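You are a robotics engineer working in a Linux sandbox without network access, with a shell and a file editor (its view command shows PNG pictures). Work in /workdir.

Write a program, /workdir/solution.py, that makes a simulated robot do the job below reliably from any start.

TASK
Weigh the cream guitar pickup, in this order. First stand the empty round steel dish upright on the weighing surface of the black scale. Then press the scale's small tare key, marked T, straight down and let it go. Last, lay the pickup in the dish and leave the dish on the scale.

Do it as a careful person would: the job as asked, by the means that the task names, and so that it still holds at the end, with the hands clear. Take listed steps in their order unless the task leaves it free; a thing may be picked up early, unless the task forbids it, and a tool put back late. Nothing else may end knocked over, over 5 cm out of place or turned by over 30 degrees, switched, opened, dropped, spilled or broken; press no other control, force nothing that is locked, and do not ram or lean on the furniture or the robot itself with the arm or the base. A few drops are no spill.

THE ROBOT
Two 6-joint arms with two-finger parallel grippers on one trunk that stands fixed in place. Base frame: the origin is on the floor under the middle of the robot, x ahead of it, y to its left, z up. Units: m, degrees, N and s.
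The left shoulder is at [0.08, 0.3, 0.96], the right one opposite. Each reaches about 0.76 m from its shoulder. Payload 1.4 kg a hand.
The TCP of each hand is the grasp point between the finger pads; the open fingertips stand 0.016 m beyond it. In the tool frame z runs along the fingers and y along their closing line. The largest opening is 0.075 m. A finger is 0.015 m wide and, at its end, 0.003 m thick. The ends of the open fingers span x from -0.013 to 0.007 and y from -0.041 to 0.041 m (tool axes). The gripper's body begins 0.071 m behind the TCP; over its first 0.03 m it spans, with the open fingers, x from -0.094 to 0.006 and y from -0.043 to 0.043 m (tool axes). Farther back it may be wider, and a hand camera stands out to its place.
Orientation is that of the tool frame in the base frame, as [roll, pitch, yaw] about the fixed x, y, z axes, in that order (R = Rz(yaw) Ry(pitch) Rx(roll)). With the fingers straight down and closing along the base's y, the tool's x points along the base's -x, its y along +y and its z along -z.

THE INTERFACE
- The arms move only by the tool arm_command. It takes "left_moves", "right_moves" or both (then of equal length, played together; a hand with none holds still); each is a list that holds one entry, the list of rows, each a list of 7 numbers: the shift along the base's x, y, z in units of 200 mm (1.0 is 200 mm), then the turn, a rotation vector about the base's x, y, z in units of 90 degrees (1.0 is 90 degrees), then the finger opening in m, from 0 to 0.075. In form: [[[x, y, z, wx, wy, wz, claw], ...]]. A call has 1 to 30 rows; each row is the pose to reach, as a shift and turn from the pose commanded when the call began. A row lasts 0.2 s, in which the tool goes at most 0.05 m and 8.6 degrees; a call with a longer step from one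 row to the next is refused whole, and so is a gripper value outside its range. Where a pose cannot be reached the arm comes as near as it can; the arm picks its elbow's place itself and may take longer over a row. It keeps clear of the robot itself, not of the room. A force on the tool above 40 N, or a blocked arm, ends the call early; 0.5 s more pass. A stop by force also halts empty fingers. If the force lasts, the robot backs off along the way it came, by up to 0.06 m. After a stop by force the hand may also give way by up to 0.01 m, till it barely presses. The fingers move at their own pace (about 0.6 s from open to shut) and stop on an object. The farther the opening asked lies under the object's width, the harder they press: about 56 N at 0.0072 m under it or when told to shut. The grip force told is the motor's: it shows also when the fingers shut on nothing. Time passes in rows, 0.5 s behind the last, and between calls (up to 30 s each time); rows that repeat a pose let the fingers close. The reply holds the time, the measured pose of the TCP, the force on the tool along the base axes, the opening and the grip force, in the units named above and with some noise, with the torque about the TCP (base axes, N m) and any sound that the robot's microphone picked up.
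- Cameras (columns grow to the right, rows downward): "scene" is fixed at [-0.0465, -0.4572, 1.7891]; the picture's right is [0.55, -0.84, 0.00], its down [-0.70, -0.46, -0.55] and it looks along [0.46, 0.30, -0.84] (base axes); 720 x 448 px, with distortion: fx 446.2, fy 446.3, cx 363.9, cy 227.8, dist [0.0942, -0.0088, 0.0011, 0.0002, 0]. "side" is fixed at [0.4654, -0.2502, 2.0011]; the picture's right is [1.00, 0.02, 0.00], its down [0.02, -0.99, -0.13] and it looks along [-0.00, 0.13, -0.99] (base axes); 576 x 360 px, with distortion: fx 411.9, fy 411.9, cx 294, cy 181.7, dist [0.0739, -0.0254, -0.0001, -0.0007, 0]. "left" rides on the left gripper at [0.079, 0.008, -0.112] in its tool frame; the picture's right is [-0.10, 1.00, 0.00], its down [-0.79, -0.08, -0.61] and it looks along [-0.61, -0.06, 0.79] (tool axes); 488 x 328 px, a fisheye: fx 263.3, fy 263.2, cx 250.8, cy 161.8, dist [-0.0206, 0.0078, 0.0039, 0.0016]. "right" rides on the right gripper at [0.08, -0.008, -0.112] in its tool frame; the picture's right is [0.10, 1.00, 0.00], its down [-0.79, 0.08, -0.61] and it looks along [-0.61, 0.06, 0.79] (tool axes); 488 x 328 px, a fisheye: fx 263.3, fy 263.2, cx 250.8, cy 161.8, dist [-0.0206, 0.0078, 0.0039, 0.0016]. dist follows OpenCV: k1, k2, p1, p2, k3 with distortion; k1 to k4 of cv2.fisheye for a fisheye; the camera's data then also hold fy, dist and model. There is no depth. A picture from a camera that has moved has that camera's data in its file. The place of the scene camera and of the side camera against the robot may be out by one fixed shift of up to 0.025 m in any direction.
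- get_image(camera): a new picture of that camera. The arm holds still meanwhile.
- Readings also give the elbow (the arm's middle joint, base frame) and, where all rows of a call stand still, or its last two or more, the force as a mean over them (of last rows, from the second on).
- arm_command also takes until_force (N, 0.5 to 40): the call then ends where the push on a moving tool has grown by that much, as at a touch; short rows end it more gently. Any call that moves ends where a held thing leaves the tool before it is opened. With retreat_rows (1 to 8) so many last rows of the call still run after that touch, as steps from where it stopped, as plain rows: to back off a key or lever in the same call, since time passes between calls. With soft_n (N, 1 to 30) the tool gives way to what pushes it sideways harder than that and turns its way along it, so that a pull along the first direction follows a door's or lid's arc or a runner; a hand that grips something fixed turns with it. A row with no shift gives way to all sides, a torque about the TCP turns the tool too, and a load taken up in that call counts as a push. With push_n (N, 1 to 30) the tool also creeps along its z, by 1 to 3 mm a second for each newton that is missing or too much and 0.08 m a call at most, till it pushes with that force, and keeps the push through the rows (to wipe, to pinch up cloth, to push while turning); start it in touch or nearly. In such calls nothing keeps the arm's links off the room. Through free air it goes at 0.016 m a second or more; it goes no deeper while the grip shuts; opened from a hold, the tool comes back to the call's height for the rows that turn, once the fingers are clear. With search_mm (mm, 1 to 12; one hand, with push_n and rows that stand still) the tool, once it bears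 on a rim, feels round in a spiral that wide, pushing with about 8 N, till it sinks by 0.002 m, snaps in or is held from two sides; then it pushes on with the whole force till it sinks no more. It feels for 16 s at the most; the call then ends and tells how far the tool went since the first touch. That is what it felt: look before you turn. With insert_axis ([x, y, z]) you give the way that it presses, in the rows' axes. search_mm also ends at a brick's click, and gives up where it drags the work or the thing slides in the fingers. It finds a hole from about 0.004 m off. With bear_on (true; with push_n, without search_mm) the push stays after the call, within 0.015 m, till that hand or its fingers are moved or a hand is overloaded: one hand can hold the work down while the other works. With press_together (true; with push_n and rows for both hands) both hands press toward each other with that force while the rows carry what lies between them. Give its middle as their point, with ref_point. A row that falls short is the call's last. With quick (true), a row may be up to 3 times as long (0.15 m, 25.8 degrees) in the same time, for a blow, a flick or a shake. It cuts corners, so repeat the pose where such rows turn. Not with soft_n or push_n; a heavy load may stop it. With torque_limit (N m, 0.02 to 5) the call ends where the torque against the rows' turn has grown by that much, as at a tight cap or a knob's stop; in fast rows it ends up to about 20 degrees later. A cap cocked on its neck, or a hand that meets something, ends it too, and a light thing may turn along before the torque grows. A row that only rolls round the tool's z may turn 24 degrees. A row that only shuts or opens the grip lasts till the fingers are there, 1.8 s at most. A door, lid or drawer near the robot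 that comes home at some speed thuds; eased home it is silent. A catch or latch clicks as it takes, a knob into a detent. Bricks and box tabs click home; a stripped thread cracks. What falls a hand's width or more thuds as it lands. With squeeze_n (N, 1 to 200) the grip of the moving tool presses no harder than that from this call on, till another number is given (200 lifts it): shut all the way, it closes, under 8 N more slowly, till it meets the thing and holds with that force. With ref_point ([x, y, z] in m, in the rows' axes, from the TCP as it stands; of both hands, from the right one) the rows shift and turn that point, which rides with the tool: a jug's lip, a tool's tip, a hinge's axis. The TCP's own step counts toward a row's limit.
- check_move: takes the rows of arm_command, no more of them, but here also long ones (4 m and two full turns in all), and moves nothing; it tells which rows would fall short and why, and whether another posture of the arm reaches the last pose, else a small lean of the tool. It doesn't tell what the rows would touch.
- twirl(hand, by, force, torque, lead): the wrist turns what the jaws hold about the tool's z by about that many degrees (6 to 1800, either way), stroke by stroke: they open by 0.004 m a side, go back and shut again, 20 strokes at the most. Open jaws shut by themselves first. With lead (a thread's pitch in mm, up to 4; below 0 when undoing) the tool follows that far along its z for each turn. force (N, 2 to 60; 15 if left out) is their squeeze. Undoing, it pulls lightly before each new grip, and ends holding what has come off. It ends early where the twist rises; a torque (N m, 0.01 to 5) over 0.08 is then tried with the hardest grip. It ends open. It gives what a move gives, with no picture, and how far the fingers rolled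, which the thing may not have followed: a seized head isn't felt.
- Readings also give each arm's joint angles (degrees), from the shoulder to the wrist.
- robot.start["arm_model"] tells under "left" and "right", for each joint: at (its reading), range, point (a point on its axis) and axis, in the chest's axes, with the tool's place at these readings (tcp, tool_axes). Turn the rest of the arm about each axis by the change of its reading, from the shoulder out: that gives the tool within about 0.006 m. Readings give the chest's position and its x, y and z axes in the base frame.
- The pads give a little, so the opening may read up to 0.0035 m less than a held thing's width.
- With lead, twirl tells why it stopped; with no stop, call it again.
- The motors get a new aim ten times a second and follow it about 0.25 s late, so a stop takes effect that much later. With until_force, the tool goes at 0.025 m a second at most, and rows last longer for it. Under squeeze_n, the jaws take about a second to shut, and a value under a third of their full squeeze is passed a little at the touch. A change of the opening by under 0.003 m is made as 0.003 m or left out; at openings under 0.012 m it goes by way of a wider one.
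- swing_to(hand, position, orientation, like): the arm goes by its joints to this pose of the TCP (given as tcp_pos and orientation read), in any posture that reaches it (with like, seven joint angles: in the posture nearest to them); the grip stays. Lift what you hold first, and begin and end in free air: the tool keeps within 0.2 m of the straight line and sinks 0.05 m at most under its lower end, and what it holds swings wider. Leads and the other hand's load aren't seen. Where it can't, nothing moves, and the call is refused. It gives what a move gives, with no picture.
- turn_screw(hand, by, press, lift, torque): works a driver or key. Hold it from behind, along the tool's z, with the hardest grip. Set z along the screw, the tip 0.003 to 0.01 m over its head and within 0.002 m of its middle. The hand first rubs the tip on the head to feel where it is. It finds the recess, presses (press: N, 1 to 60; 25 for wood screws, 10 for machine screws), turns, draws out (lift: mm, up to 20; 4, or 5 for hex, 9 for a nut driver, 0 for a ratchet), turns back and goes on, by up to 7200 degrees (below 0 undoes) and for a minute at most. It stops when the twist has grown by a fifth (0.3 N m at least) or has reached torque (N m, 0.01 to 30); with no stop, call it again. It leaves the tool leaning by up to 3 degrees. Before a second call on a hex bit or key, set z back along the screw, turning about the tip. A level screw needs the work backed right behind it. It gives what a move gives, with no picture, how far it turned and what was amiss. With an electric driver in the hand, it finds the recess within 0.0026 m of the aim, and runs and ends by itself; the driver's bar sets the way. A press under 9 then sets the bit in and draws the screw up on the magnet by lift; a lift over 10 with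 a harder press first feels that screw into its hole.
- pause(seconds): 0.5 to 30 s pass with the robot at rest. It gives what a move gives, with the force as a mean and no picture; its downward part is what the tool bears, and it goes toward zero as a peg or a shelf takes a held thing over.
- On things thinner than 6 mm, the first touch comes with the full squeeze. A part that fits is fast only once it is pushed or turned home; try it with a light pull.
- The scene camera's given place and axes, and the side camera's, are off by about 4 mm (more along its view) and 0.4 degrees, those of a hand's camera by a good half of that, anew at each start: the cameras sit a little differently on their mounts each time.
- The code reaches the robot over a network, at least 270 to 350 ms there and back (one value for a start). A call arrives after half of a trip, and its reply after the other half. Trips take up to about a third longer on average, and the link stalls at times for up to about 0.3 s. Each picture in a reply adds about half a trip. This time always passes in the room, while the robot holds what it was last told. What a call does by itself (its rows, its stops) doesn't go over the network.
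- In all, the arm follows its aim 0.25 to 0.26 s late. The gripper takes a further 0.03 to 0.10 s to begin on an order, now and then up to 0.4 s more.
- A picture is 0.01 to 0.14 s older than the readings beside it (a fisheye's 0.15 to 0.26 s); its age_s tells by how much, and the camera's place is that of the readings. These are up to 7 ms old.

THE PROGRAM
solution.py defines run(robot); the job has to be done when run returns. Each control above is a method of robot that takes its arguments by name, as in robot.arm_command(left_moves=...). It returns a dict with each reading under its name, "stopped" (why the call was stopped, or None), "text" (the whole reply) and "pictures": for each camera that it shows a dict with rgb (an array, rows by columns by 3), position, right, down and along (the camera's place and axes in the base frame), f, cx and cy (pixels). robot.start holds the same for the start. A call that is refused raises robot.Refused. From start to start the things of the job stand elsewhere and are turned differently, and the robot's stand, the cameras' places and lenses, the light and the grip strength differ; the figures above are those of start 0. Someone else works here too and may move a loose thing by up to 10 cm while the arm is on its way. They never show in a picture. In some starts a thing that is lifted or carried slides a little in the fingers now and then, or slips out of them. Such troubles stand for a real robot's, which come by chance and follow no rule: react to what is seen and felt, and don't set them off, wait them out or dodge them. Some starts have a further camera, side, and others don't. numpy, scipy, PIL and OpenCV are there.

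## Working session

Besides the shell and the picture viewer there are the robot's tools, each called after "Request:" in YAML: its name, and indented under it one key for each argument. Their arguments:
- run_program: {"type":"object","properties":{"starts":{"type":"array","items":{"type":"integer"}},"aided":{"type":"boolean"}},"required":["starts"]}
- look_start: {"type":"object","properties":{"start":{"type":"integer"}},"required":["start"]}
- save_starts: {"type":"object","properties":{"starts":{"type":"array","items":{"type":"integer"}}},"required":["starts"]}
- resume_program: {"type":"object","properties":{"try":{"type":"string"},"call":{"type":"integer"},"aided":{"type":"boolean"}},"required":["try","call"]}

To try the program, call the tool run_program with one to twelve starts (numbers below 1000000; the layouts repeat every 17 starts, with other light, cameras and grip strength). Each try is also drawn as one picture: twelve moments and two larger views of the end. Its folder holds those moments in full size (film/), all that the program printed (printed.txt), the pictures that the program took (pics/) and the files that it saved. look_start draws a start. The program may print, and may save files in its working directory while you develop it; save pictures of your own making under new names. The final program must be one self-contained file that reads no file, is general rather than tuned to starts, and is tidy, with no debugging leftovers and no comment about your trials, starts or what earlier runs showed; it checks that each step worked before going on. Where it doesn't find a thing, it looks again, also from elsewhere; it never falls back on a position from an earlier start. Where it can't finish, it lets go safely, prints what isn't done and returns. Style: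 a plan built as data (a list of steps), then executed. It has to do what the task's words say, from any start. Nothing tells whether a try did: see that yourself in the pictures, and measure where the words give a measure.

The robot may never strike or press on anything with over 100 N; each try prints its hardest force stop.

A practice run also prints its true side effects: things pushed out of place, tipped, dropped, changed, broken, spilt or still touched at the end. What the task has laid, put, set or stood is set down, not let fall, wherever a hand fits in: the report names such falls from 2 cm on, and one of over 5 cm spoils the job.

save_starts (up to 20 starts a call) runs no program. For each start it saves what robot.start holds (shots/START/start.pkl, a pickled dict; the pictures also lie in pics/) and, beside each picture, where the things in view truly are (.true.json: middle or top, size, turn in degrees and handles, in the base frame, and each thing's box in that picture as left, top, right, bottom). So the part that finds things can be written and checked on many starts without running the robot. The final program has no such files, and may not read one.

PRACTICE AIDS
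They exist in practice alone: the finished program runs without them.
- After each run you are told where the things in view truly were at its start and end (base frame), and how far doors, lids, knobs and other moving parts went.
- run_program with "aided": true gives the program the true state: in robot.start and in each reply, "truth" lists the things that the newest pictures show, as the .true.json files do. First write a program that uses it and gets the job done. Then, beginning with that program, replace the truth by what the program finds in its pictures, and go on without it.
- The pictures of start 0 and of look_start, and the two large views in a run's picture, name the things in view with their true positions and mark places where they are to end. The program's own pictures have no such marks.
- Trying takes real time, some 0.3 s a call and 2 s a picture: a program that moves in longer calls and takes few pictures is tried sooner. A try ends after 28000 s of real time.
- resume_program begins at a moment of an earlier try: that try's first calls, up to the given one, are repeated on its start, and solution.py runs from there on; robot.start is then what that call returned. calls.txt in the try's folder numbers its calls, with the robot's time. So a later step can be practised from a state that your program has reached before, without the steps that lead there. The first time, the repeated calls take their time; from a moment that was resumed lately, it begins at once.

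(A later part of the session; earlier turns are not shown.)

```bash
cd /workdir/dev; cat p3_calibration.py p4_arm.py
```

```text
# ---------------------------------------------------------------- calibration

Edges = namedtuple("Edges", "points tangents bright")  # bright: the direction toward the lighter side


def edges_along(lines, fractions):
    """Edge points on straight lines, each line given as (start, end, direction of the lighter side)."""
    rows = [(a + t * (b - a), unit(b - a), bright) for a, b, bright in lines for t in fractions]
    return Edges(*np.array(rows, float).transpose(1, 0, 2))


def box_sides(middle, half, corner, outward):
    """The four straight sides of a level box with round corners."""
    lines = []
    for across, along in ((X_AXIS, Y_AXIS), (Y_AXIS, X_AXIS), (-X_AXIS, Y_AXIS), (-Y_AXIS, X_AXIS)):
        centre, reach = middle + across * np.append(half, 0), along * np.append(half - corner, 0)
        lines.append((centre - reach, centre + reach, outward * across))
    return lines


def finger_edges(opening):
    lines = []
    for side in (-1, 1):
        back, front = ((c + Y_AXIS * opening / 2) * [1, side, 1] for c in (FINGER_BACK, FINGER_FRONT))
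        outward = side * Y_AXIS
        lines += [(back[0], back[1], outward), (back[1], back[2], outward), (front[0], front[1], -outward)]
    return edges_along(lines, np.linspace(0.12, 0.75, 7))


DISPLAY_EDGES = edges_along(box_sides(DISPLAY_MIDDLE, DISPLAY_HALF, 0.003, -1), np.linspace(0, 1, 9))
OUTLINE_EDGES = edges_along(box_sides(UP * SCALE_HEIGHT, SCALE_HALF, SCALE_CORNER, 1), np.linspace(0, 1, 16))


def find_edges(view, placed, edges, reach):
    """Search some pixels across each edge; returns the pixels, the normals and which edges were found."""
    uv = view.lens.pixels(placed.at(edges.points))
    tangent = unit(view.lens.pixels(placed.at(edges.points + 1e-3 * edges.tangents)) - uv)
    normal = tangent[:, ::-1] * [-1, 1]
    lighter = view.lens.pixels(placed.at(edges.points + 1e-3 * edges.bright)) - uv
    normal *= np.sign((lighter * normal).sum(-1, keepdims=True))
    steps = np.arange(-reach, reach + 0.01, 0.25)
    across = uv[:, None] + steps[:, None] * normal[:, None]
    profile = np.mean([sample(view.grey, across + k * tangent[:, None]) for k in (-1.5, 0, 1.5)], axis=0)
    slope = cv2.GaussianBlur(np.gradient(profile, 0.25, axis=1), (0, 0), 2, sigmaY=0.01)
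    best = slope.argmax(1)
    uv = uv + steps[best, None] * normal
    return uv, normal, (slope.max(1) > 4) & (best > 0) & (best < len(steps) - 1) & view.sees(uv)


class Calibration:
    """A Kalman filter for what lies between the arm's readings and what its camera sees.

    Its state: the joints' offsets, the error of the camera's mount, the scale's x, y, z and yaw,
    and the slack that the offsets leave unexplained in the present posture.
    """

    JOINTS, MOUNT, SCALE, SLACK = slice(0, 6), slice(6, 12), slice(12, 16), slice(16, 22)
    SPREAD = np.array([1.5] * 6 + [0.003] * 3 + [0.3] * 3 + [0.05, 0.05, 0.004, 20] + [0.001] * 3 + [0.25] * 3)
    PIXEL_NOISE = 0.6

    def __init__(self, chain, mount):
        self.chain, self.given_mount = chain, mount
        self.state = np.zeros(len(self.SPREAD))
        self.state[self.SCALE] = [0, 0, BENCH_HEIGHT, 0]
        self.covariance = np.diag(self.SPREAD ** 2)

    def mount(self, state):
        return self.given_mount @ offset(state[..., self.MOUNT])

    def tool(self, joints, state):
        return self.chain.forward(joints + state[..., self.JOINTS]) @ offset(state[..., self.SLACK])

    def camera(self, joints, state):
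        return self.tool(joints, state) @ self.mount(state)

    def scale(self, state):
        return standing(*np.moveaxis(state[..., self.SCALE], -1, 0))

    def forget(self, part, value):
        """Begin anew with a part of the state."""
        part = np.arange(len(self.state))[part]
        self.state[part] = value
        self.covariance[part, :] = self.covariance[:, part] = 0
        self.covariance[part, part] = self.SPREAD[part] ** 2

    def fit(self, view, placed, rounds, state):
        """Match edges to the picture; placed(state) gives their frame in the camera's axes.

        Returns the new state, its covariance and the number of edge points that agree with it.
        """
        prior, steps = np.linalg.inv(self.covariance), self.SPREAD * 1e-3
        for edges, reach in rounds:
            uv, normal, found = find_edges(view, placed(state), edges, reach)
            for _ in range(4):
                trials = placed(state + np.vstack([0 * steps, np.diag(steps)]))
                misses = ((view.lens.pixels(trials.carry(edges.points)) - uv) * normal).sum(-1)
                miss, slopes = misses[0], (misses[1:] - misses[0]) / steps[:, None]
                weighted = slopes * found / (1 + (miss / max(0.5, reach / 5)) ** 2) / self.PIXEL_NOISE ** 2
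                information = prior + weighted @ slopes.T
                state = state - np.linalg.solve(information, weighted @ miss + prior @ (state - self.state))
        return state, np.linalg.inv(information), int((found & (np.abs(miss) < 1)).sum())

    def learn_mount(self, view, opening):
        """The outline of the open fingers tells how the camera sits on the hand."""
        edges = finger_edges(opening)
        state, covariance, agreeing = self.fit(view, lambda s: self.mount(s).inverse(),
                                               [(edges, reach) for reach in (8, 5, 3, 2)], self.state)
        if agreeing > 0.6 * len(edges.points):
            self.state, self.covariance = state, covariance
        return agreeing > 0.6 * len(edges.points)

    def learn_scale(self, view, joints, guess):
        """Match the scale's display and outline, which lie about at the guess; tells whether that worked."""
        eye = guess.local(view.pose.p)
        averted = ((OUTLINE_EDGES.points - eye) * OUTLINE_EDGES.bright).sum(-1) > 0.01
        both = Edges(*(np.vstack([a, b[averted]]) for a, b in zip(DISPLAY_EDGES, OUTLINE_EDGES)))
        rounds = [(DISPLAY_EDGES, 6), (DISPLAY_EDGES, 4)] + [(both, reach) for reach in (14, 8, 4, 2)]
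        start = self.state.copy()
        start[self.SCALE] = [*guess.p, guess.yaw]
        moved = copy.deepcopy(self)
        moved.forget(self.SCALE.start + np.array([0, 1, 3]), [*guess.p[:2], guess.yaw])
        for belief in (self, moved):
            state, covariance, agreeing = belief.fit(
                view, lambda s: self.camera(joints, s).inverse() @ self.scale(s), rounds, start)
            change = state - belief.state
            if agreeing >= 30 and change @ np.linalg.solve(belief.covariance, change) < 40:
                self.state, self.covariance = state, covariance
                return True
        return False


def display_shows_weight(view, scale):
    """Whether the text is as wide as several digits and not a lone 0; None if the view does not show it."""
    down, along = np.meshgrid(np.linspace(-0.75, 0.75, 14), np.linspace(-0.85, 0.85, 35))
    uv = view.project(scale.at(DISPLAY_MIDDLE + np.stack([down, along, 0 * down], -1) * np.append(DISPLAY_HALF, 0)))
    if not view.sees(uv).all():
        return None
    ink, outer = sample(view.grey, uv).std(1), np.abs(along[:, 0]) > 0.62
    return bool(ink[outer].mean() > 0.5 * ink[~outer].mean())


# ---------------------------------------------------------------- the arm

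SHARES = np.linspace(0, 1, 25)[1:, None]  # of a way, at which it is worked out


def lattice(spans):
    return np.stack(grid(*spans), -1)


def finger_sections(opening, side):
    return [(lattice(section) + Y_AXIS * opening / 2) * [1, side, 1] for section in FINGER_SECTIONS]


def hand_parts(opening):
    """The corners of the convex parts of the hand that its camera sees."""
    fingers = [finger_sections(opening, side) for side in (-1, 1)]
    return [np.vstack(finger[i:i + 2]) for finger in fingers for i in (0, 1)] + [lattice(BODY)]


def hand_points(opening):
    """Points all over the hand, for judging clearance."""
    fingers = [finger_sections(opening, side) for side in (-1, 1)]
    edges = [np.linspace(finger[i], finger[i + 1], 7).reshape(-1, 3) for finger in fingers for i in (0, 1)]
    return np.vstack(edges + [lattice(part) for part in (BODY, CAMERA, CAMERA_STALK)])


def between(a, b):
    """Poses on the straight way from a to b."""
    return Pose(a.p + SHARES * (b.p - a.p), from_rotvec(SHARES * to_rotvec(b.R @ a.R.T)) @ a.R)


def apart(a, b):
    """The distance and the angle between poses."""
    cosine = (np.sum(a.R * b.R, axis=(-1, -2)) - 1) / 2
    return np.linalg.norm(a.p - b.p, axis=-1), np.degrees(np.arccos(np.clip(cosine, -1, 1)))


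class Arm:
    """The working arm, in true poses: the calibration turns them into readings and back.

    Its joints are soft and come to rest off their aim, so the aim leads by their friction, and by a trim for the load.
    """

    ROWS = 28
    FRICTION = np.array([0.14, 0.58, 0.3, 0.3, 0.3, 0.24])  # the degrees by which each joint trails
    SOFTNESS = np.array([0.75, 0.75, 0.75, 3.5, 4, 4])  # degrees for each newton metre
    MOST_TRIM = np.array([2, 4, 5, 6, 3, 2])

    def __init__(self, robot):
        self.robot, self.reading = robot, robot.start
        self.chain = Chain(robot.start)
        mount = self.read_pose.inverse() @ given_pose(robot.start["pictures"][HAND])
        self.calibration = Calibration(self.chain, mount)
        self.aim = self.wanted = self.joints
        self.trim, self.opening = np.zeros(6), WIDE_OPEN

    @property
    def read_pose(self):
        angles = self.reading[HAND + "_orientation"]
        return Pose(np.array(self.reading[HAND + "_tcp_pos"]),
                    Rotation.from_euler("xyz", angles, degrees=True).as_matrix())

    @property
    def joints(self):
        return self.chain.inverse(self.read_pose)[0]

    @property
    def pose(self):
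        return self.calibration.tool(self.joints, self.calibration.state)

    @property
    def goal(self):
        """The pose to which the tool was last sent."""
        return self.calibration.tool(self.wanted, self.calibration.state)

    @property
    def camera(self):
        return self.calibration.camera(self.joints, self.calibration.state)

    @property
    def gap(self):
        return self.reading[HAND + "_finger_gap"]

    def solve(self, poses):
        """The joint readings at which the tool has these poses, and the degrees left to a limit."""
        state = self.calibration.state
        return self.chain.inverse(poses @ offset(state[Calibration.SLACK]).inverse(), state[Calibration.JOINTS])

    def trim_for(self, pose, force):
        """The trim with which the tool at this pose exerts a force."""
        chain = self.chain
        torques = [apply(link.R, axis) @ np.cross(pose.p - link.at(point), force)
                   for link, point, axis in zip(chain.links(self.solve(pose)[0]), chain.points, chain.axes)]
        return self.SOFTNESS * torques

    def command(self, aims):
        """One call: a row for each set of joint angles, then two at rest."""
        now, poses = self.chain.forward(self.aim), self.chain.forward(np.vstack([aims, aims[[-1, -1]]]))
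        rows = np.column_stack([(poses.p - now.p) / 0.2, to_rotvec(poses.R @ now.R.T) / 90,
                                np.full(len(poses.p), self.opening)])
        try:
            self.reading = self.robot.arm_command(**{HAND + "_moves": [rows.tolist()]})
        except self.robot.Refused as refusal:
            raise Trouble(f"the move was refused: {refusal}") from None
        self.aim = aims[-1]
        if self.reading["stopped"] or "out of reach" in self.reading["text"]:
            self.aim, self.wanted, self.trim = self.joints, self.joints, np.zeros(6)
            raise Trouble(f"the move ended early: {self.reading['stopped'] or 'out of reach'}")

    def follow(self, poses, step=0.025, trim=None):
        """Go along poses by at most a step a row, while the trim changes to the one given."""
        self.trim = np.clip(self.trim if trim is None else trim, -self.MOST_TRIM, self.MOST_TRIM)
        wanted = self.solve(poses)[0]
        lead = self.trim + self.FRICTION * np.clip((wanted[-1] - self.joints) / 0.1, -1, 1)
        way = wanted + np.linspace(self.aim - self.wanted, lead, len(wanted) + 1)[1:]
        way = np.vstack([self.aim, np.clip(way, self.chain.low + 1.5, self.chain.high - 1.5)])
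        distances, angles = apart(self.chain.forward(way[:-1]), self.chain.forward(way[1:]))
        progress = np.append(0, np.cumsum(np.maximum(distances, angles / 200) / step + 1e-6))
        marks = np.linspace(0, progress[-1], int(progress[-1]) + 2)[1:]
        aims = np.column_stack([np.interp(marks, progress, angle) for angle in way.T])
        self.wanted = wanted[-1]
        for first in range(0, len(aims), self.ROWS):
            self.command(aims[first:first + self.ROWS])

    def move(self, goal, step=0.012, trim=None):
        """Go straight to a pose."""
        self.follow(between(self.goal, goal), step, trim)

    def settle(self, goal, tolerance=0.002, tries=4):
        """Go straight to a pose and trim away what it sags; returns the distance that remains."""
        self.move(goal)
        for _ in range(tries):
            distance, angle = apart(self.pose, goal)
            if max(distance, angle / 1000) < tolerance:
                break
            self.move(goal, trim=self.trim + (self.solve(goal)[0] - self.joints) * min(1, 0.01 / distance))
        return apart(self.pose, goal)[0]

    def lower(self, depth):
        """Aim lower; tells whether the tool followed."""
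        height = self.pose.p[2]
        self.move(self.goal.shifted(-UP * depth), depth / 2)
        return height - self.pose.p[2] > depth / 3

    def relax(self):
        """Aim at where the tool is, so that it neither presses nor springs away."""
        self.move(self.pose, trim=np.zeros(6))

    def grip(self, opening):
        self.opening = opening
        self.command(np.tile(self.aim, (3, 1)))
```

```bash
cd /workdir/dev; cat p5_room.py p6_eyes.py
```

```text
# ---------------------------------------------------------------- the bench and what stands on it

DISH_POINTS = np.vstack([ring(*circle, 16) for circle in (DISH_RIM, DISH_FLOOR, DISH_FOOT)])
PICKUP_POINTS = np.vstack([lattice([np.linspace(-1, 1, 5) * PICKUP_HALF[0], np.array([-1, 1]) * PICKUP_HALF[1],
                                    (0, PICKUP_HEIGHT)]), lattice([(-PICKUP_TABS, PICKUP_TABS), (0,), (0,)])])
SCALE_POINTS = lattice([np.array([-1, 1]) * half for half in SCALE_HALF] + [(0,)])


def scale_distance(points):
    return box_distance(points, np.append(SCALE_HALF, SCALE_HEIGHT))


def dish_distance(points):
    """Distance from the dish's wall."""
    section = np.stack([np.hypot(points[..., 0], points[..., 1]), points[..., 2]], -1) - DISH_FLOOR
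    wall = DISH_WALL - DISH_FLOOR
    nearest = np.clip(section @ wall / (wall @ wall), 0, 1)[..., None] * wall
    return np.linalg.norm(section - nearest, axis=-1)


def pickup_distance(points):
    return box_distance(points, np.append(PICKUP_HALF, PICKUP_HEIGHT))


# mark: the point to look at; play: how far its pose may be off at a second look, as a shift and a rotation vector
Thing = namedtuple("Thing", "finder least_score points distance mark play")
THINGS = {
    "scale": Thing(SCALE, 0.6, SCALE_POINTS, scale_distance, 0.6 * DISPLAY_MIDDLE, [0.006, 0.006, 0, 0, 0, 2]),
    "dish": Thing(DISH, 0.36, DISH_POINTS, dish_distance, np.zeros(3), [0.004, 0.004, 0.004, 3, 3, 0]),
    "pickup": Thing(PICKUP, 0.7, PICKUP_POINTS, pickup_distance, np.zeros(3), [0.004, 0.004, 0.002, 0, 0, 3]),
}


class Room:
    """Where the things are believed to be. What lies behind them is unknown, so the hand keeps out of there."""

    def __init__(self):
        self.bench = BENCH_HEIGHT
        self.poses = {}
        self.seen = set()  # the things that a picture has shown since they were last disturbed
        self.depth = NEAR_DEPTH  # how far ahead the bench is known to be free

    def put(self, name, pose):
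        """Record a thing that a picture shows."""
        self.poses[name] = pose
        self.seen.add(name)
        if name != "scale" and pose.p[2] < self.bench + SCALE_HEIGHT / 2:
            self.depth = max(self.depth, pose.carry(THINGS[name].points)[:, 0].max())

    def in_dish(self, point):
        return "dish" in self.poses and flat_distance(point, self.poses["dish"].p) < DISH_FLOOR[0]

    def support(self, name, point):
        """The height at which a thing would stand at this place."""
        if name == "pickup" and self.in_dish(point):
            return self.poses["dish"].p[2] + DISH_INSIDE
        on_scale = "scale" in self.poses and box_distance(self.poses["scale"].local(point), SCALE_HALF) < 0
        return self.bench + SCALE_HEIGHT * on_scale

    def room_ahead(self, points):
        room = self.depth - points[..., 0]
        if "scale" in self.poses:
            room = np.maximum(room, -box_distance(self.poses["scale"].local(points), SCALE_HALF + 0.02))
        return room

    def crowding(self, points, margins, ignore):
        """0 where all points keep their margins, 1 where one touches something."""
        distances = [THINGS[name].distance(pose.local(points))
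                     for name, pose in self.poses.items() if name not in ignore]
        distances += [points[..., 2] - self.bench, self.room_ahead(points) + margins]
        return np.maximum(1 - np.min(distances, axis=0) / margins, 0).max(-1)


# ---------------------------------------------------------------- choosing poses

def leaning(tilt=0.0, side=0.0, roll=0.0):
    """Fingers down, rolled about themselves, then leant sideways and tilted toward +x."""
    return turn(Y_AXIS, -tilt) @ turn(X_AXIS, side) @ turn(UP, roll) @ FINGERS_DOWN


def tip_at(point, R):
    """Tool poses with the fingertips at a point."""
    return Pose(point - apply(R, FINGERTIP), R)


def raised(poses, height):
    """Poses drawn back, half upward and half along the fingers, till they are that much higher."""
    way = UP - poses.R[..., 2]
    return poses.shifted(way * height / way[..., 2:])


class Planner:
    """Picks tool poses from candidates. A strain of 0 is comfortable; from 1 on a pose is impossible."""

    def __init__(self, arm, room):
        self.arm, self.room = arm, room

    def strain(self, poses, opening, margin, ignore=(), load=None):
        """How near poses come to the arm's limits or to things; load is the points of a held thing."""
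        joints, spare = self.arm.solve(poses)
        strain = np.maximum(1 - spare / 5, 0)
        able = strain < 1
        hand = hand_points(opening) if load is None else np.vstack([hand_points(opening), load])
        wrist = self.arm.chain.forward(joints[able] * [1, 1, 1, 1, 1, 0]).carry(lattice(WRIST))
        margins = margin + 0.04 * np.linalg.norm(np.vstack([hand, lattice(WRIST)]), axis=-1)
        points = np.concatenate([poses.take(able).carry(hand), wrist], axis=-2)
        strain[able] = np.hypot(strain[able], self.room.crowding(points, margins, ignore))
        return strain

    def approach_strain(self, poses, *args):
        """The worst strain on the way down to poses."""
        strain = self.strain(poses, *args)
        for share in (1, 0.6, 0.3):
            able = strain < 1
            strain[able] = np.maximum(strain[able], self.strain(raised(poses.take(able), share * HOVER), *args))
        return strain

    @staticmethod
    def cost(strain, dislike=0.0):
        return np.where(strain < 0.8, 8 * strain ** 2 + dislike, np.inf)

    @staticmethod
    def best(poses, costs):
        return poses.take(costs.argmin()), costs.min()

    @staticmethod
    def feasible(choice, what):
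        """The pose of a (pose, cost) pair, if it can be taken at all."""
        if np.isinf(choice[1]):
            raise Trouble(f"there is no way to {what}")
        return choice[0]

    def facing(self, point):
        return turn(UP, self.arm.chain.bearing(point))

    def travel(self, goal, ignore=(), load=None):
        """Go to a pose by the joints, arched as much as is needed to stay clear."""
        arm = self.arm
        start, end = arm.wanted, arm.solve(goal)[0]
        direct = arm.calibration.tool(start + SHARES * (end - start), arm.calibration.state)
        arches = np.array([0, 0.02, 0.04, 0.07])
        ways = [raised(direct, arch * np.sin(np.pi * SHARES)) for arch in arches]
        strains = [np.mean(self.strain(way, arm.opening, 0.025, ignore, load) ** 4) ** 0.25 for way in ways]
        step, trim = (0.025, np.zeros(6)) if load is None else (0.015, arm.trim)
        arm.follow(ways[np.argmin(strains + arches)], step, trim)

    def waiting_pose(self):
        return Pose(WAITING_PLACE, self.facing(WAITING_PLACE) @ leaning(15))

    def viewpoint(self, target, roll):
        """A pose, rolled about as asked, from which the target shows clear of the fingers."""
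        tilt, side, rolls, distance, short = grid(range(0, 50, 5), (-20, -10, 0, 10, 20),
                                                  roll + np.arange(-45, 46, 15), (0.23, 0.26), (0, 0.05, 0.12))
        facing, mount = self.facing(target), self.arm.calibration.given_mount
        R = facing @ leaning(tilt, side, rolls)
        sight = mount.R @ unit([0, -0.33, 1])
        poses = Pose(target - short[:, None] * facing[:, 0] - apply(R, mount.p + distance[:, None] * sight), R)
        dislike = 3 * (1 + apply(R, sight)[:, 2]) + np.abs(rolls - roll) / 60 + np.abs(side) / 100 + short * 30
        costs = self.cost(self.strain(poses, WIDE_OPEN, 0.03), dislike)
        return self.feasible(self.best(poses, costs), "look there")

    def dish_hand(self, dish, hold):
        """The best tool pose for the dish to be at a pose with this hold, turned any way and tipped a bit; its cost."""
        yaw, tip = grid(range(-90, 91, 10), (0, 4, 8, 12))
        tipped = Pose(hold.p, turn(Y_AXIS, -tip) @ hold.R)
        poses = dish @ standing(0, 0, 0, self.arm.chain.bearing(dish.p) - dish.yaw + yaw) @ tipped
        strain = self.approach_strain(poses, BY_WALL.opening, 0.006, ["dish"])
        return self.best(poses, self.cost(strain, np.abs(yaw) / 90 + (tip / 6) ** 2))

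    def dish_grasp(self, dish, goal):
        """A pinch of the dish's wall that serves both where it stands and where it is to go; its cost."""
        wall = np.array([-DISH_WALL[0], 0, DISH_WALL[1]]) + 0.007 * leaning(DISH_FLARE)[:, 2]
        choices = []
        for roll, lean in zip(*grid((-90, 90), (10, 20, 28, 35, 42))):
            hold = Pose(wall, turn(Y_AXIS, -DISH_FLARE) @ turn(UP, roll) @ leaning(lean))
            (grasp, here), (_, there) = self.dish_hand(dish, hold), self.dish_hand(goal, hold)
            choices.append((grasp, here + there + abs(lean - 20) / 40))
        return min(choices, key=lambda choice: choice[1])

    def key_hand(self, key):
        """The best tool pose that sets the tip of the shut fingers on the key; its cost."""
        tilt, roll = grid(range(14, 45, 3), range(-45, 46, 15))
        poses = tip_at(key, self.facing(key) @ turn(UP, roll) @ leaning(tilt))
        strain = self.approach_strain(poses, 0, 0.008, ["scale"])
        return self.best(poses, self.cost(strain, tilt / 20 + np.abs(roll) / 60))

    def pickup_hand(self, dish, hold, grip):
        """The best tool pose for the pickup to lie in the dish with this hold; its cost."""
        ahead, aside, yaw, tip = grid((-0.018, -0.012, -0.006, 0, 0.006), (-0.008, 0, 0.008), range(-90, 91, 15),
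                                      (-3, 0, 3, 6, 9))
        facing = self.facing(dish.p)
        lift = DISH_INSIDE + PICKUP_TABS * np.abs(np.sin(np.radians(tip)))
        away = standing(0, 0, 0, angle_about(UP, hold.R[:, 2], X_AXIS)) @ hold
        poses = Pose(dish.p + np.stack([ahead, aside, lift], -1) @ facing.T,
                     facing @ turn(UP, yaw) @ turn(Y_AXIS, -tip)) @ away
        strain = self.approach_strain(poses, min(grip.most_gap + 0.007, WIDE_OPEN), 0.004, ["pickup"])
        dislike = np.hypot(ahead, aside) / 0.015 + np.abs(yaw) / 120 + np.abs(tip) / 6
        return self.best(poses, self.cost(strain, dislike))

    def pickup_grasp(self, pickup, dish):
        """A pinch of the pickup that serves both where it lies and in the dish; its cost and its grip."""
        choices = []
        for grip, yaw, freedom, backs, height in ((BY_SIDES, 0, 1.0, (0, 0.007, 0.014), 0.004),
                                                  (BY_ENDS, 90, 0.4, (0.002, 0.006, 0.01), 0.006)):
            flip, skew, cant = grid((0, 180), *(np.linspace(-most, most, 5) * freedom for most in (16, 10)))
            lift = UP * (height + grip.opening / 2 * np.abs(np.sin(np.radians(cant))))[:, None]
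            frames = pickup @ Pose(lift, turn(UP, yaw + flip + skew) @ turn(X_AXIS, cant))
            awkward = ((skew / 10) ** 2 + (cant / 6) ** 2) / freedom + 1 - freedom
            for lean, back in zip(*grid((10, 20, 28, 34, 40, 44, 47), backs)):
                hold = tip_at(-back * X_AXIS, leaning(lean))
                strain = self.approach_strain(frames @ hold, grip.opening, 0.002, ["pickup"])
                grasp, cost = self.best(frames @ hold, self.cost(strain, awkward + back / 0.015 + abs(lean - 20) / 30))
                if cost < min((choice[1] for choice in choices), default=np.inf):
                    cost += self.pickup_hand(dish, pickup.inverse() @ grasp, grip)[1]
                choices.append((grasp, cost, grip))
        return min(choices, key=lambda choice: choice[1])


# ---------------------------------------------------------------- finding things

class Eyes:
    """Finds things with the cameras and keeps the room's record of them."""

    def __init__(self, robot, arm, room, planner):
        self.robot, self.arm, self.room, self.planner = robot, arm, room, planner
        self.fixed_views = {name: View(picture) for name, picture in robot.start["pictures"].items()
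                            if name in FIXED_CAMERAS}
        self.scale_seen = False  # in the newest view
        self.shows_weight = None  # on the display in the newest view; None where it could not be read
        arm.calibration.learn_mount(View(robot.start["pictures"][HAND]), arm.gap)

    def picture(self, camera):
        return self.robot.get_image(camera=camera)["pictures"][camera]

    def view(self):
        """What the hand's camera shows past the fingers."""
        view = View(self.picture(HAND), self.arm.camera)
        for part in hand_parts(self.arm.gap):
            view.hide(self.arm.pose.carry(part))
        return view

    def look(self):
        """A view that also improves the calibration if it shows the scale."""
        self.arm.calibration.forget(Calibration.SLACK, 0)
        view = self.view()
        self.scale_seen, self.shows_weight = False, None
        if "scale" in self.room.poses:
            self.sight_scale(view, self.room.poses["scale"].at(DISPLAY_MIDDLE), 0.03)
        return view

    def sight_scale(self, view, middle, half):
        """Measure the scale if its display shows within a square round a point."""
        calibration, room, past = self.arm.calibration, self.room, copy.deepcopy(view)
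        if "dish" in room.poses:
            past.hide(room.poses["dish"].carry(DISH_POINTS))
        hits = [hit for pattern in (SCALE, LADEN_SCALE) for hit in pattern.find(past, middle, half, room.bench)]
        if "scale" in room.poses:
            hits.append(refine(LADEN_SCALE, past, room.poses["scale"], THINGS["scale"].play))
        for score, guess in sorted(hits, key=lambda hit: -hit[0])[:3]:
            if score > THINGS["scale"].least_score and calibration.learn_scale(past, self.arm.joints, guess):
                scale = calibration.scale(calibration.state)
                room.bench, view.pose = scale.p[2], self.arm.camera
                room.put("scale", scale)
                self.scale_seen, self.shows_weight = True, display_shows_weight(view, scale)
                return

    def spot(self, name, view, near, half):
        """The pose of a thing if the view shows it within a square round a point, else None."""
        thing, room = THINGS[name], self.room
        if name == "scale":
            if not self.scale_seen:
                self.sight_scale(view, near, half + 0.03)
            return room.poses["scale"] if self.scale_seen else None
        levels = {room.support(name, point) for point in area(near, half, half / 3, 0).reshape(-1, 3)}
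        hits = [hit for z in levels for hit in thing.finder.find(view, near, half, z)
                if room.support(name, hit[1].p) == z]
        score, pose = max(hits, key=lambda hit: hit[0], default=(0, None))
        if score < thing.least_score:
            return None
        room.put(name, pose)
        return pose

    def measure(self, name, view, expected, doubt=1.0):
        """The exact pose of a thing that should be at about the expected one."""
        thing = THINGS[name]
        score, pose = refine(thing.finder, view, expected, doubt * np.array(thing.play))
        if score < 0.9 * thing.least_score:
            self.room.seen.discard(name)
            raise Trouble(f"the {name} is not where it was")
        return pose

    def suggestions(self, name):
        """Places that the fixed cameras suggest; those that they agree on come first."""
        thing = THINGS[name]
        hits = [(score / thing.least_score, pose.at(thing.mark)) for view in self.fixed_views.values()
                for score, pose in thing.finder.find(view, BENCH_MIDDLE, BENCH_HALF[1], self.room.bench)
                if box_distance(pose.p - BENCH_MIDDLE, BENCH_HALF) < 0]
        rated = [(sum(other ** 4 for other, at in hits if flat_distance(at, place) < 0.06), place)
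                 for _, place in hits]
        places = []
        for _, place in sorted(rated, key=lambda pair: -pair[0]):
            if all(flat_distance(place, earlier) > 0.06 for earlier in places):
                places.append(place)
        return places[:3]

    def places(self, name):
        """Where to look for a thing: where it was, where the fixed cameras suggest, then all over the bench."""
        if name in self.room.poses:
            yield self.room.poses[name].at(THINGS[name].mark)
        else:
            yield from self.suggestions(name)[:1]
        self.planner.travel(self.planner.waiting_pose())
        self.fixed_views = {camera: View(self.picture(camera)) for camera in self.fixed_views}
        yield from self.suggestions(name)
        for y in np.linspace(-0.75, 0.75, 5) * BENCH_HALF[1]:
            yield BENCH_MIDDLE + y * Y_AXIS

    def look_at(self, place, roll=0):
        self.arm.opening = WIDE_OPEN
        self.planner.travel(self.planner.viewpoint(np.append(place[:2], self.room.support("pickup", place)), roll))
        return self.look()

    def locate(self, name):
        """Find a thing and measure it from a good viewpoint."""
        self.room.seen.discard(name)
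        for place in self.places(name):
            for _ in range(3):
                pose = self.spot(name, self.look_at(place), place, 0.13)
                if pose is None:
                    break
                aimed, place = place, pose.at(THINGS[name].mark)
                if flat_distance(aimed, place) < 0.05:
                    return pose
        self.room.seen.discard(name)
        raise Trouble(f"the {name} is nowhere to be seen")
```

```bash
cd /workdir/dev; cat p7_steps.py; cat debug.py; cat ed.py; cat lib.py
```

```text
# ---------------------------------------------------------------- the job

# hold: the tool's pose on the thing; refuge: the tool's pose for putting it down if something goes wrong
Load = namedtuple("Load", "grip hold refuge")


class Job:
    """The steps of the job, the checks that they are done, and the handling that they share."""

    def __init__(self, robot):
        self.arm, self.room = Arm(robot), Room()
        self.planner = Planner(self.arm, self.room)
        self.eyes = Eyes(robot, self.arm, self.room, self.planner)
        self.load = None
        self.calibrated = self.tared = False

    def approach(self, name, pose, opening):
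        """Go to just above a pose at a thing, by way of another look; returns the pose as that corrects it."""
        self.arm.opening = opening
        self.planner.travel(raised(pose, HOVER))
        expected = self.room.poses[name]
        self.room.poses[name] = self.eyes.measure(name, self.eyes.look(), expected)
        pose = self.room.poses[name] @ expected.inverse() @ pose
        self.arm.settle(raised(pose, 0.022))
        self.room.seen.discard(name)
        return pose

    def holding(self):
        return self.load.grip.least_gap < self.arm.gap < self.load.grip.most_gap

    def check_grip(self):
        if not self.holding():
            raise Trouble(f"the fingers do not hold the {self.load.grip.name}")

    def take(self, grip, grasp):
        """Grip a thing with this tool pose and lift it."""
        arm, room, name = self.arm, self.room, grip.name
        grasp = self.approach(name, grasp, grip.opening)
        if arm.settle(grasp, tries=1) > 0.006:
            raise Trouble(f"the fingers do not get round the {name}")
        self.load = Load(grip, room.poses[name].inverse() @ arm.pose, arm.pose)
        arm.grip(0.0)
        self.check_grip()
        lifted = raised(arm.pose, max(room.bench + CARRY - room.poses[name].p[2], 0.02))
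        arm.move(lifted, trim=arm.trim_for(lifted, UP * grip.weight))
        arm.settle(lifted, 0.004)
        self.check_grip()

    def set_down(self, rest):
        """Lower the load till its support bears it, with the tool at about this pose, and let go."""
        arm = self.arm
        arm.move(raised(rest, 0.008), 0.006)
        arm.move(rest, 0.003, np.zeros(6))
        for _ in range(6):
            if not arm.lower(0.004):
                break
        self.let_go()

    def let_go(self):
        arm, (grip, hold, _) = self.arm, self.load
        arm.relax()
        arm.grip(min(arm.gap + grip.release, WIDE_OPEN))
        self.room.poses[grip.name], self.load = arm.pose @ hold.inverse(), None
        self.back_off()

    def back_off(self):
        self.arm.relax()
        self.arm.move(raised(self.arm.goal, HOVER))

    def recover(self):
        """After a trouble: put back what the hand still holds, and get the fingers clear."""
        if self.load is None:
            if self.arm.pose.p[2] < self.room.bench + 0.08:
                self.back_off()
        elif self.holding():
            self.arm.move(raised(self.load.refuge, CARRY))
            self.set_down(self.load.refuge)
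        else:
            self.let_go()

    def dish_hold(self):
        """Measure how the dish hangs in the fingers; the dish's x is taken to point away from them."""
        self.check_grip()
        tool = self.arm.pose
        hold = self.eyes.measure("dish", self.eyes.view(), tool @ self.load.hold.inverse(), 1.5).inverse() @ tool
        self.load = self.load._replace(hold=standing(0, 0, 0, angle_about(UP, -hold.p, X_AXIS)) @ hold)
        return self.load.hold

    def survey(self):
        """Find the scale, calibrate the arm on it from three sides, and find the pickup, which is in the way."""
        arm = self.arm
        arm.move(arm.goal.shifted(UP * max(BENCH_HEIGHT + 0.095 - arm.goal.p[2], 0)), 0.025)
        self.planner.travel(self.planner.waiting_pose())
        scale = self.eyes.locate("scale")
        for roll in (-70, 70):
            self.eyes.look_at(scale.at(THINGS["scale"].mark), roll)
            if not self.eyes.scale_seen:
                scale = self.eyes.locate("scale")
        self.eyes.locate("pickup")
        self.calibrated = True

    def move_dish(self):
        arm, planner = self.arm, self.planner
        dish = self.eyes.locate("dish")
        if self.dish_on_scale():
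            return
        self.tared = self.tared and self.pickup_in_dish()
        pan = self.room.poses["scale"].at(PAN_MIDDLE)
        goal = standing(*pan - DISH_SETBACK * planner.facing(pan)[:, 0], 0)
        self.take(BY_WALL, planner.feasible(planner.dish_grasp(dish, goal), "take the dish"))
        hold = self.dish_hold()
        rest = planner.feasible(planner.dish_hand(goal, hold), "set the dish down")
        above = rest.shifted(UP * (CARRY - SCALE_HEIGHT))
        arm.follow(between(arm.goal @ hold.inverse(), above @ hold.inverse()) @ hold, 0.015)
        self.load = self.load._replace(refuge=rest)
        arm.settle(above, 0.004)
        self.set_down(planner.feasible(planner.dish_hand(goal, self.dish_hold()), "set the dish down"))
        self.eyes.locate("dish")

    def press_key(self):
        arm, room, planner, eyes = self.arm, self.room, self.planner, self.eyes
        eyes.locate("scale")
        if not self.dish_on_scale():
            return
        press = planner.feasible(planner.key_hand(room.poses["scale"].at(KEY_TOP)), "reach the key")
        arm.opening = 0.0
        planner.travel(raised(press, HOVER))
        arm.settle(press.shifted(UP * 0.025))
        eyes.look()
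        if not eyes.scale_seen:
            raise Trouble("the scale is not where it was")
        press = tip_at(room.poses["scale"].at(KEY_TOP), press.R)
        arm.settle(press.shifted(UP * 0.015))
        arm.settle(press.shifted(UP * 0.008))
        for _ in range(7):
            arm.lower(0.004)
            clicked = "click" in arm.reading["text"]
            if clicked:
                arm.lower(0.006)
                break
        arm.move(press.shifted(UP * 0.025))
        eyes.locate("scale")
        self.tared = clicked if eyes.shows_weight is None else not eyes.shows_weight

    def move_pickup(self):
        planner, room = self.planner, self.room
        pickup = self.eyes.locate("pickup")
        if self.pickup_in_dish():
            return
        *choice, grip = planner.pickup_grasp(pickup, room.poses["dish"])
        self.take(grip, planner.feasible(choice, "take the pickup"))
        hold = self.load.hold
        rest = planner.feasible(planner.pickup_hand(room.poses["dish"], hold, grip), "lay the pickup down")
        planner.travel(raised(rest, HOVER), ["pickup"], hold.inverse().carry(PICKUP_POINTS))
        self.arm.settle(raised(rest, HOVER), 0.004)
        expected = room.poses["dish"]
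        rest = rest.shifted(self.eyes.measure("dish", self.eyes.view(), expected).p - expected.p)
        self.arm.settle(raised(rest, 0.02), 0.003)
        self.set_down(rest)
        self.eyes.locate("dish")
        self.eyes.locate("pickup")

    def withdraw(self):
        self.planner.travel(self.planner.waiting_pose())

    def surveyed(self):
        return self.calibrated

    def dish_on_scale(self):
        poses = self.room.poses
        return "dish" in self.room.seen and flat_distance(poses["dish"].p, poses["scale"].at(PAN_MIDDLE)) < 0.02

    def scale_tared(self):
        return self.tared

    def pickup_in_dish(self):
        return "pickup" in self.room.seen and self.room.in_dish(self.room.poses["pickup"].p)

    def hand_clear(self):
        return flat_distance(self.arm.pose.p, WAITING_PLACE) < 0.04


Step = namedtuple("Step", "name act done tries")
PLAN = [
    Step("find the scale and the pickup", Job.survey, Job.surveyed, 3),
    Step("stand the dish on the scale", Job.move_dish, Job.dish_on_scale, 8),
    Step("press the tare key", Job.press_key, Job.scale_tared, 5),
    Step("lay the pickup in the dish", Job.move_pickup, Job.pickup_in_dish, 8),
    Step("take the hand away", Job.withdraw, Job.hand_clear, 3),
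]


def attempt(job, name, *actions):
    """Carry out actions one after another; tells whether that went without trouble."""
    try:
        for action in actions:
            action(job)
        return True
    except Trouble as trouble:
        print(f"Trying to {name}: {trouble}.")
        return False


def run(robot):
    """Always work on the first step that is not done, so that one which has come undone is done again."""
    job = Job(robot)
    tries = dict.fromkeys(PLAN, 0)
    while left := [step for step in PLAN if not step.done(job)]:
        step = left[0]
        if tries[step] == step.tries:
            attempt(job, "get clear", Job.recover, Job.withdraw)
            print("Not done:", "; ".join(step.name for step in PLAN if not step.done(job)))
            return
        tries[step] += 1
        if not attempt(job, step.name, step.act):
            attempt(job, "get clear", Job.recover)
    print("Done: the pickup lies in the dish on the tared scale.")


# ======== development logging (not part of the final program)
import functools, pickle as _pickle, traceback as _tb, time as _time
_LOG, _REC = open("dbg.txt", "w"), []
np.set_printoptions(linewidth=220, suppress=True, precision=1)
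_TRUTH, _CMD = {}, []
def _say(*a):
    print(*a, file=_LOG, flush=True)
def _mm(v):
    return np.round(np.asarray(v) * 1e3, 1)
class _Robot:
    def __init__(self, robot):
        self._r, self.start, self.Refused, self.n = robot, robot.start, robot.Refused, 0
        self._truth(robot.start)
    def _truth(self, reply):
        for o in reply.get("truth") or []:
            _TRUTH[o["name"]] = o
    def __getattr__(self, name):
        def call(**kw):
            self.n += 1
            reply = getattr(self._r, name)(**kw)
            self._truth(reply)
            return reply
        return call
def _wrap(cls, name, after):
    f = getattr(cls, name, None)
    if f is None: return
    @functools.wraps(f)
    def g(self, *a, **k):
        out = f(self, *a, **k)
        after(self, out, *a, **k)
        return out
    setattr(cls, name, g)
def _cmd(arm, out, rows, **k):
    r = arm.reading
    _CMD.append(dict(n=arm.robot.n, rows=np.array(rows), k=k, read=tuple(arm.read_pose), joints=r["right_joint angles"], F=r["right_ft_force"], T=r["right_ft_torque"], gap=r["right_finger_gap"], stopped=r["stopped"], t=r["time"]))
    extra = [l for l in r["text"].split("\n") if not l.startswith(("left_", "right_", "right joints", "left joints", "chest", "time", "truth")) and l.strip()]
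    _say(f"  #{arm.robot.n} t{r['time']:.0f} n{len(rows)} g{_mm(arm.goal.p)} e{_mm(arm.pose.p - arm.goal.p)} a{apart(arm.pose, arm.goal)[1]:.1f} F{np.array(r['right_ft_force'])} gap {r['right_finger_gap']*1e3:.1f}/{r['right_grasp_force']:.0f}", k or "", r["stopped"] or "", " ".join(extra)[:200])
def _settle(arm, out, goal, *a, **k):
    _say(f" settle {out*1e3:.1f} trim {arm.trim} q {arm.joints}")
_NAMES = {"dish": "steel parts dish", "pickup": "cream humbucker pickup", "scale": "bench scale"}
def _err(name, pose, room):
    t, pan = _TRUTH.get(_NAMES[name]), _TRUTH.get("bench scale pan")
    if t is None or pan is None or "scale" not in room.poses: return ""
    mid = pose.at(UP * {"dish": .021, "pickup": .009, "scale": .009}[name])
    return f"ERR {_mm(room.poses['scale'].local(mid) - PAN_MIDDLE + pan['top'] - t['centre'])} yaw {wrapped(pose.yaw - room.poses['scale'].yaw - t.get('yaw', 0), 180):.1f} true tilt {t.get('tilt')}"
def _look(eyes, view, *a, **k):
    c = eyes.arm.calibration
    _say(f"LOOK #{eyes.robot.n} scale_seen {eyes.scale_seen} weight {eyes.shows_weight} q {c.state[:6]} scale {_mm(c.state[12:15])} {c.state[15]:.1f} slack {_mm(c.state[16:19])}")
    _REC.pop(); _view(eyes, view)
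def _view(eyes, view):
    c = eyes.arm.calibration
    _REC.append(dict(n=eyes.robot.n, picture=eyes._last, joints=eyes.arm.joints, state=c.state.copy(), camera=tuple(view.pose), tool=tuple(eyes.arm.pose), gap=eyes.arm.gap, truth=copy.deepcopy(_TRUTH), things={k: tuple(v) for k, v in eyes.room.poses.items()}))
def _picture(eyes, out, camera):
    eyes._last = out
def _spot(eyes, pose, name, view, *a, **k):
    if pose is None: return _say(f"SPOT {name} None")
    _say(f"SPOT {name} {_mm(pose.p)} {pose.yaw:.1f} score {float(THINGS[name].finder.score(view, pose)):.2f}", _err(name, pose, eyes.room))
def _near(eyes, out, name, view, pose, *a):
    _say(f"MEASURE #{eyes.robot.n} {name} score {float(THINGS[name].finder.score(view, out)):.2f} {_mm(out.p)} tilt {out.tilt:.1f} vs expected {_mm(out.p - pose.p)} {to_rotvec(out.R @ pose.R.T)}", _err(name, out, eyes.room))
_wrap(Arm, "command", _cmd); _wrap(Arm, "settle", _settle)
_wrap(Eyes, "picture", _picture); _wrap(Eyes, "look", _look); _wrap(Eyes, "spot", _spot); _wrap(Eyes, "measure", _near); _wrap(Eyes, "view", _view)
_wrap(Planner, "pickup_grasp", lambda p, out, *a, **k: _say(f"GRASP cost {out[1]:.1f} {out[2]}"))
def _enter(name):
    f = getattr(Job, name)
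    @functools.wraps(f)
    def g(self, *a, **k):
        _say(f"== {name}")
        try:
            out = f(self, *a, **k)
        except Trouble as e:
            _say(f"== {name} TROUBLE {e}"); raise
        if isinstance(out, (bool, np.bool_)): _say(f"== {name} -> {out}")
        return out
    setattr(Job, name, g)
for _n in "approach take set_down let_go recover survey move_dish press_key move_pickup withdraw".split():
    _enter(_n)
PLAN = [s._replace(act=getattr(Job, s.act.__name__)) for s in PLAN]
_run = run
def run(robot):
    try:
        _run(_Robot(robot))
    except Exception:
        _say(_tb.format_exc()); print("CRASH", _tb.format_exc()[-300:])
    finally:
        _pickle.dump(_REC, open("looks.pkl", "wb"))
        _pickle.dump((_CMD, {k: v for k, v in robot.start.items() if k != "pictures"}), open("cmds.pkl", "wb"))
def sub(f,*pairs):
    s=open(f).read()
    for a,b in pairs:
        assert s.count(a)==1,(f,a,s.count(a))
        s=s.replace(a,b)
    open(f,'w').write(s)
def cut(f,a,b,new):
    s=open(f).read(); i=s.index(a); j=s.index(b,i) if b else len(s)
    open(f,'w').write(s[:i]+new+s[j:])
import pickle,sys,os,glob,time
HERE=os.path.dirname(os.path.abspath(__file__))
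exec(''.join(open(f'{HERE}/{f}').read() for f in ('p1_head.py','p2_vision.py','p3_calibration.py','p4_arm.py','p5_room.py','p6_eyes.py')))
from sheet import sheet
np.set_printoptions(linewidth=220,suppress=True,precision=2)
def looks(run):
    d=glob.glob(f'/workdir/runs/{run}')[0]
    return pickle.load(open(d+'/looks.pkl','rb'))
def view_of(L,hide=True):
    v=View(L['picture'],Pose(*L['camera']))
    if hide:
        for part in hand_parts(L['gap']): v.hide(Pose(*L['tool']).carry(part))
    return v
def true_pose(L,name):
    t=L['truth'].get({'dish':'steel parts dish','pickup':'cream humbucker pickup'}[name]); pan=L['truth'].get('bench scale pan')
    if t is None or 'scale' not in L['things']: return None
    return standing(*Pose(*L['things']['scale']).at(np.array(t['centre'])+PAN_MIDDLE-pan['top']-UP*{'dish':.021,'pickup':.009}[name]),t['yaw']+Pose(*L['things']['scale']).yaw)
def show(L,k=1.,dots=True):
    im=cv2.resize(L['picture']['rgb'][...,::-1],None,fx=k,fy=k,interpolation=cv2.INTER_CUBIC); v=view_of(L)
    if dots:
        for name,p in L['things'].items():
            pts=THINGS[name].points if name!='scale' else np.vstack([OUTLINE_EDGES.points[::3],KEY_TOP])
            for u in v.project(Pose(*p).carry(pts)):
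                if np.abs(u).max()<2000: cv2.circle(im,tuple(((u+.5)*k).astype(int).tolist()),1,(0,255,0),-1)
    cv2.putText(im,f"#{L['n']}",(5,15),0,.5,(0,255,255),1); return im
if __name__=='__main__':
    Ls=looks(sys.argv[1]); ns=[int(a) for a in sys.argv[4:]]
    sheet([show(L,float(sys.argv[3])) for L in Ls if not ns or L['n'] in ns],'/workdir/view/s.png',int(sys.argv[2]))
```

```bash
cd /workdir; ls runs | tail -12; ls runs/014_start17; grep -n -A22 "== press_key" runs/014_start17/dbg.txt | cut -c1-200; cat dev/t_poles.py; cat dev/t_fp.py
```

```text
012_start6
013_start16
013_start2
013_start6
014_start17
014_start18
014_start22
014_start25
014_start26
014_start28
014_start30
014_start32
calls.txt
cmds.pkl
dbg.txt
film
film.png
looks.pkl
pics
printed.txt
solution.py
52:== press_key
53-  #37 t100 n3 g[ 484.3  -18.4 1042.7] e[ 2.3  0.6 -0.7] a0.5 F[3.5 3.4 1.6] gap 75.0/0   
54-LOOK #38 scale_seen True weight True q [-0.1 -0.8 -0.1 -1.9  0.8 -1.9] scale [603.8  25.4 905.3] -0.7 slack [-0.1 -0.6  0.2]
55-SPOT scale [603.8  25.4 905.3] -0.7 score 0.51 ERR [0. 0. 0.] yaw -90.0 true tilt 0
56-  #39 t103 n3 g[503.  -36.8 992.7] e[ 0.2 -0.   1.9] a0.2 F[0.5 0.9 0.9] gap 0.0/42   
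57-  #40 t105 n3 g[514.2 -30.2 967.7] e[-1.4  0.2 -0.3] a0.2 F[-2.6 -0.6  0.4] gap 0.0/41   
58- settle 1.4 trim [0. 0. 0. 0. 0. 0.] q [30.9 44.4 49.3 60.2 89.1  2.1]
59-LOOK #41 scale_seen True weight True q [-0.  -0.7 -0.1 -2.   0.8 -1.9] scale [604.1  25.6 904.9] -0.7 slack [0.6 0.5 0.2]
60-  #42 t107 n1 g[514.5 -30.  957.4] e[-1.3 -0.3 -1.2] a0.2 F[3.3 1.6 0.1] gap 0.0/41   
61- settle 1.8 trim [0. 0. 0. 0. 0. 0.] q [30.8 44.1 52.2 57.8 89.2  1.9]
62-  #43 t109 n1 g[514.5 -30.  950.4] e[-1.   0.4 -2.7] a0.3 F[ 1.1  0.4 -1.2] gap 0.0/41   
63-  #44 t110 n1 g[514.5 -30.  950.4] e[ 0.4 -0.1  1.8] a0.3 F[-1.1 -0.5 -2.6] gap 0.0/41   
64- settle 1.8 trim [-0.1 -0.1 -0.4  0.2 -0.1 -0.2] q [30.6 44.1 53.1 56.6 89.   1.6]
65-  #45 t112 n4 g[514.5 -30.  946.4] e[0.7 0.2 1.4] a0.2 F[4.4 2.4 1.6] gap 0.0/42   
66-  #46 t114 n2 g[514.5 -30.  942.4] e[ 1.5 -0.1  2.3] a0.2 F[4.9 2.9 1.6] gap 0.0/41   
67-  #47 t116 n3 g[514.5 -30.  938.4] e[1.5 0.5 4.3] a0.4 F[6.6 4.  2.5] gap 0.0/42   heard: click
68-  #48 t118 n3 g[514.5 -30.  932.4] e[1.3 0.3 9.3] a0.9 F[4.7 2.6 3.7] gap 0.0/41   
69-  #49 t120 n3 g[514.5 -30.  967.4] e[-0.9 -1.1  1.4] a0.1 F[-4.4 -1.1 -2. ] gap 0.0/41   
70-  #50 t122 n4 g[ 484.4  -18.2 1042.7] e[ 1.9 -0.2 -0.8] a0.3 F[ 0.7  0.2 -1.8] gap 74.7/0   
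71-LOOK #51 scale_seen True weight False q [-0.  -0.8 -0.  -2.   0.8 -1.9] scale [603.8  25.8 905.1] -0.7 slack [ 0.1 -0.8 -0.1]
72-SPOT scale [603.8  25.8 905.1] -0.7 score 0.55 ERR [0. 0. 0.] yaw -90.0 true tilt 0
73-== move_pickup
74-  #52 t126 n9 g[ 576.5 -192.  1010.6] e[ 0.4 -2.2 -2.5] a0.6 F[1.5 0.1 1.8] gap 74.7/0   
from lib import *
from multiprocessing import Pool
def pole_pattern():
    x,y=grid(np.arange(-5,6)*POLE_PITCH/2,np.array([-1,-.4,.4,1])*PICKUP_HALF[1]/2)
    pole=(np.abs(y)>.008)&(np.round(x/POLE_PITCH*2)%2==1)
    return Pattern(np.stack([x,y,np.full_like(x,PICKUP_HEIGHT)],-1),1.0*~pole,np.where(np.abs(y)>.008,2.,1.),None,None)
POLES=pole_pattern()
class Both:
    def score(self,v,p): return (PICKUP.score(v,p)+POLES.score(v,p))/2
def one(run):
    out=[]
    for L in looks(run):
        if 'scale' not in L['things']: continue
        tp=true_pose(L,'pickup')
        if tp is None or (0.001<L['gap']<0.038) or 0.06<L['gap']<0.07: continue
        v=view_of(L); z0=L['things']['scale'][0][2]
        mid=v.pose.p+v.pose.R@unit([0,-.33,1])*.24
        if v.pose.p[2]>1.2: continue
        for z in {round(z0,4),round(tp.p[2],4)}:
            for s,p in PICKUP.find(v,mid,.2,z):
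                if p.p[0]>.8 or s<.55: continue
                d=flat_distance(p.p,tp.p)
                s2,p2=refine(Both(),v,p,np.array([.003,.003,.001,0,0,2]))
                rec=(s2,s,float(POLES.score(v,p)),float(POLES.score(v,p2)),run,L['n'],p.p,np.linalg.norm(v.pose.p-p.p),tp.local(p.p),tp.local(p2.p),wrapped(p.yaw-tp.yaw,180),wrapped(p2.yaw-tp.yaw,180))
                if d<.012 and abs(z-tp.p[2])<.005: out.append((1,)+rec)
                elif d>.06: out.append((0,)+rec)
    return out
if __name__=='__main__':
    runs=[os.path.basename(r) for pat in sys.argv[1:] for r in sorted(glob.glob('/workdir/runs/'+pat))]
    R=sum(Pool(2).map(one,runs),[])
    for k in (1,0):
        X=sorted([r for r in R if r[0]==k],key=lambda r:r[1]*(1 if k else -1))
        print('true' if k else 'false',len(X))
        for r in X[:14]: print('  both %.2f outline %.2f poles %.2f %.2f'%r[1:5],r[5],r[6],r[7]*1e3,'%.2f'%r[8])
    X=[r for r in R if r[0]]
    for i in (9,10,11,12): print(np.std([r[i] for r in X],0)*(1e3 if i<11 else 1))
    print(np.percentile([r[1] for r in X],[5,25,50,90]))
from lib import *
from multiprocessing import Pool
NAME=sys.argv[1]
def one(run):
    out=[]
    for L in looks(run):
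        if 'scale' not in L['things']: continue
        tp=true_pose(L,NAME)
        if tp is None or (0.001<L['gap']<0.038) or 0.06<L['gap']<0.07: continue
        v=view_of(L); z0=L['things']['scale'][0][2]; f=THINGS[NAME].finder
        mid=v.pose.p+v.pose.R@unit([0,-.33,1])*.24
        if v.pose.p[2]>1.2: continue
        for z in {round(z0,4),round(tp.p[2],4)}:
            for s,p in f.find(v,mid,.2,z):
                if p.p[0]>.8: continue
                d=flat_distance(p.p,tp.p)
                if d<.012 and abs(z-tp.p[2])<.005: out.append((1,s,run,L['n'],p.p,np.linalg.norm(v.pose.p-p.p)))
                elif d>.06: out.append((0,s,run,L['n'],p.p,np.linalg.norm(v.pose.p-p.p)))
    return out
if __name__=='__main__':
    runs=[os.path.basename(r) for pat in sys.argv[2:] for r in sorted(glob.glob('/workdir/runs/'+pat))]
    R=sum(Pool(2).map(one,runs),[])
    for k in (1,0):
        X=sorted([r for r in R if r[0]==k],key=lambda r:r[1]*(1 if k else -1))
        print('true' if k else 'false',len(X))
        for r in X[:14]: print('  %.2f'%r[1],r[2],r[3],r[4]*1e3,'%.2f'%r[5])
    pickle.dump(R,open('/tmp/fp.pkl','wb'))
```

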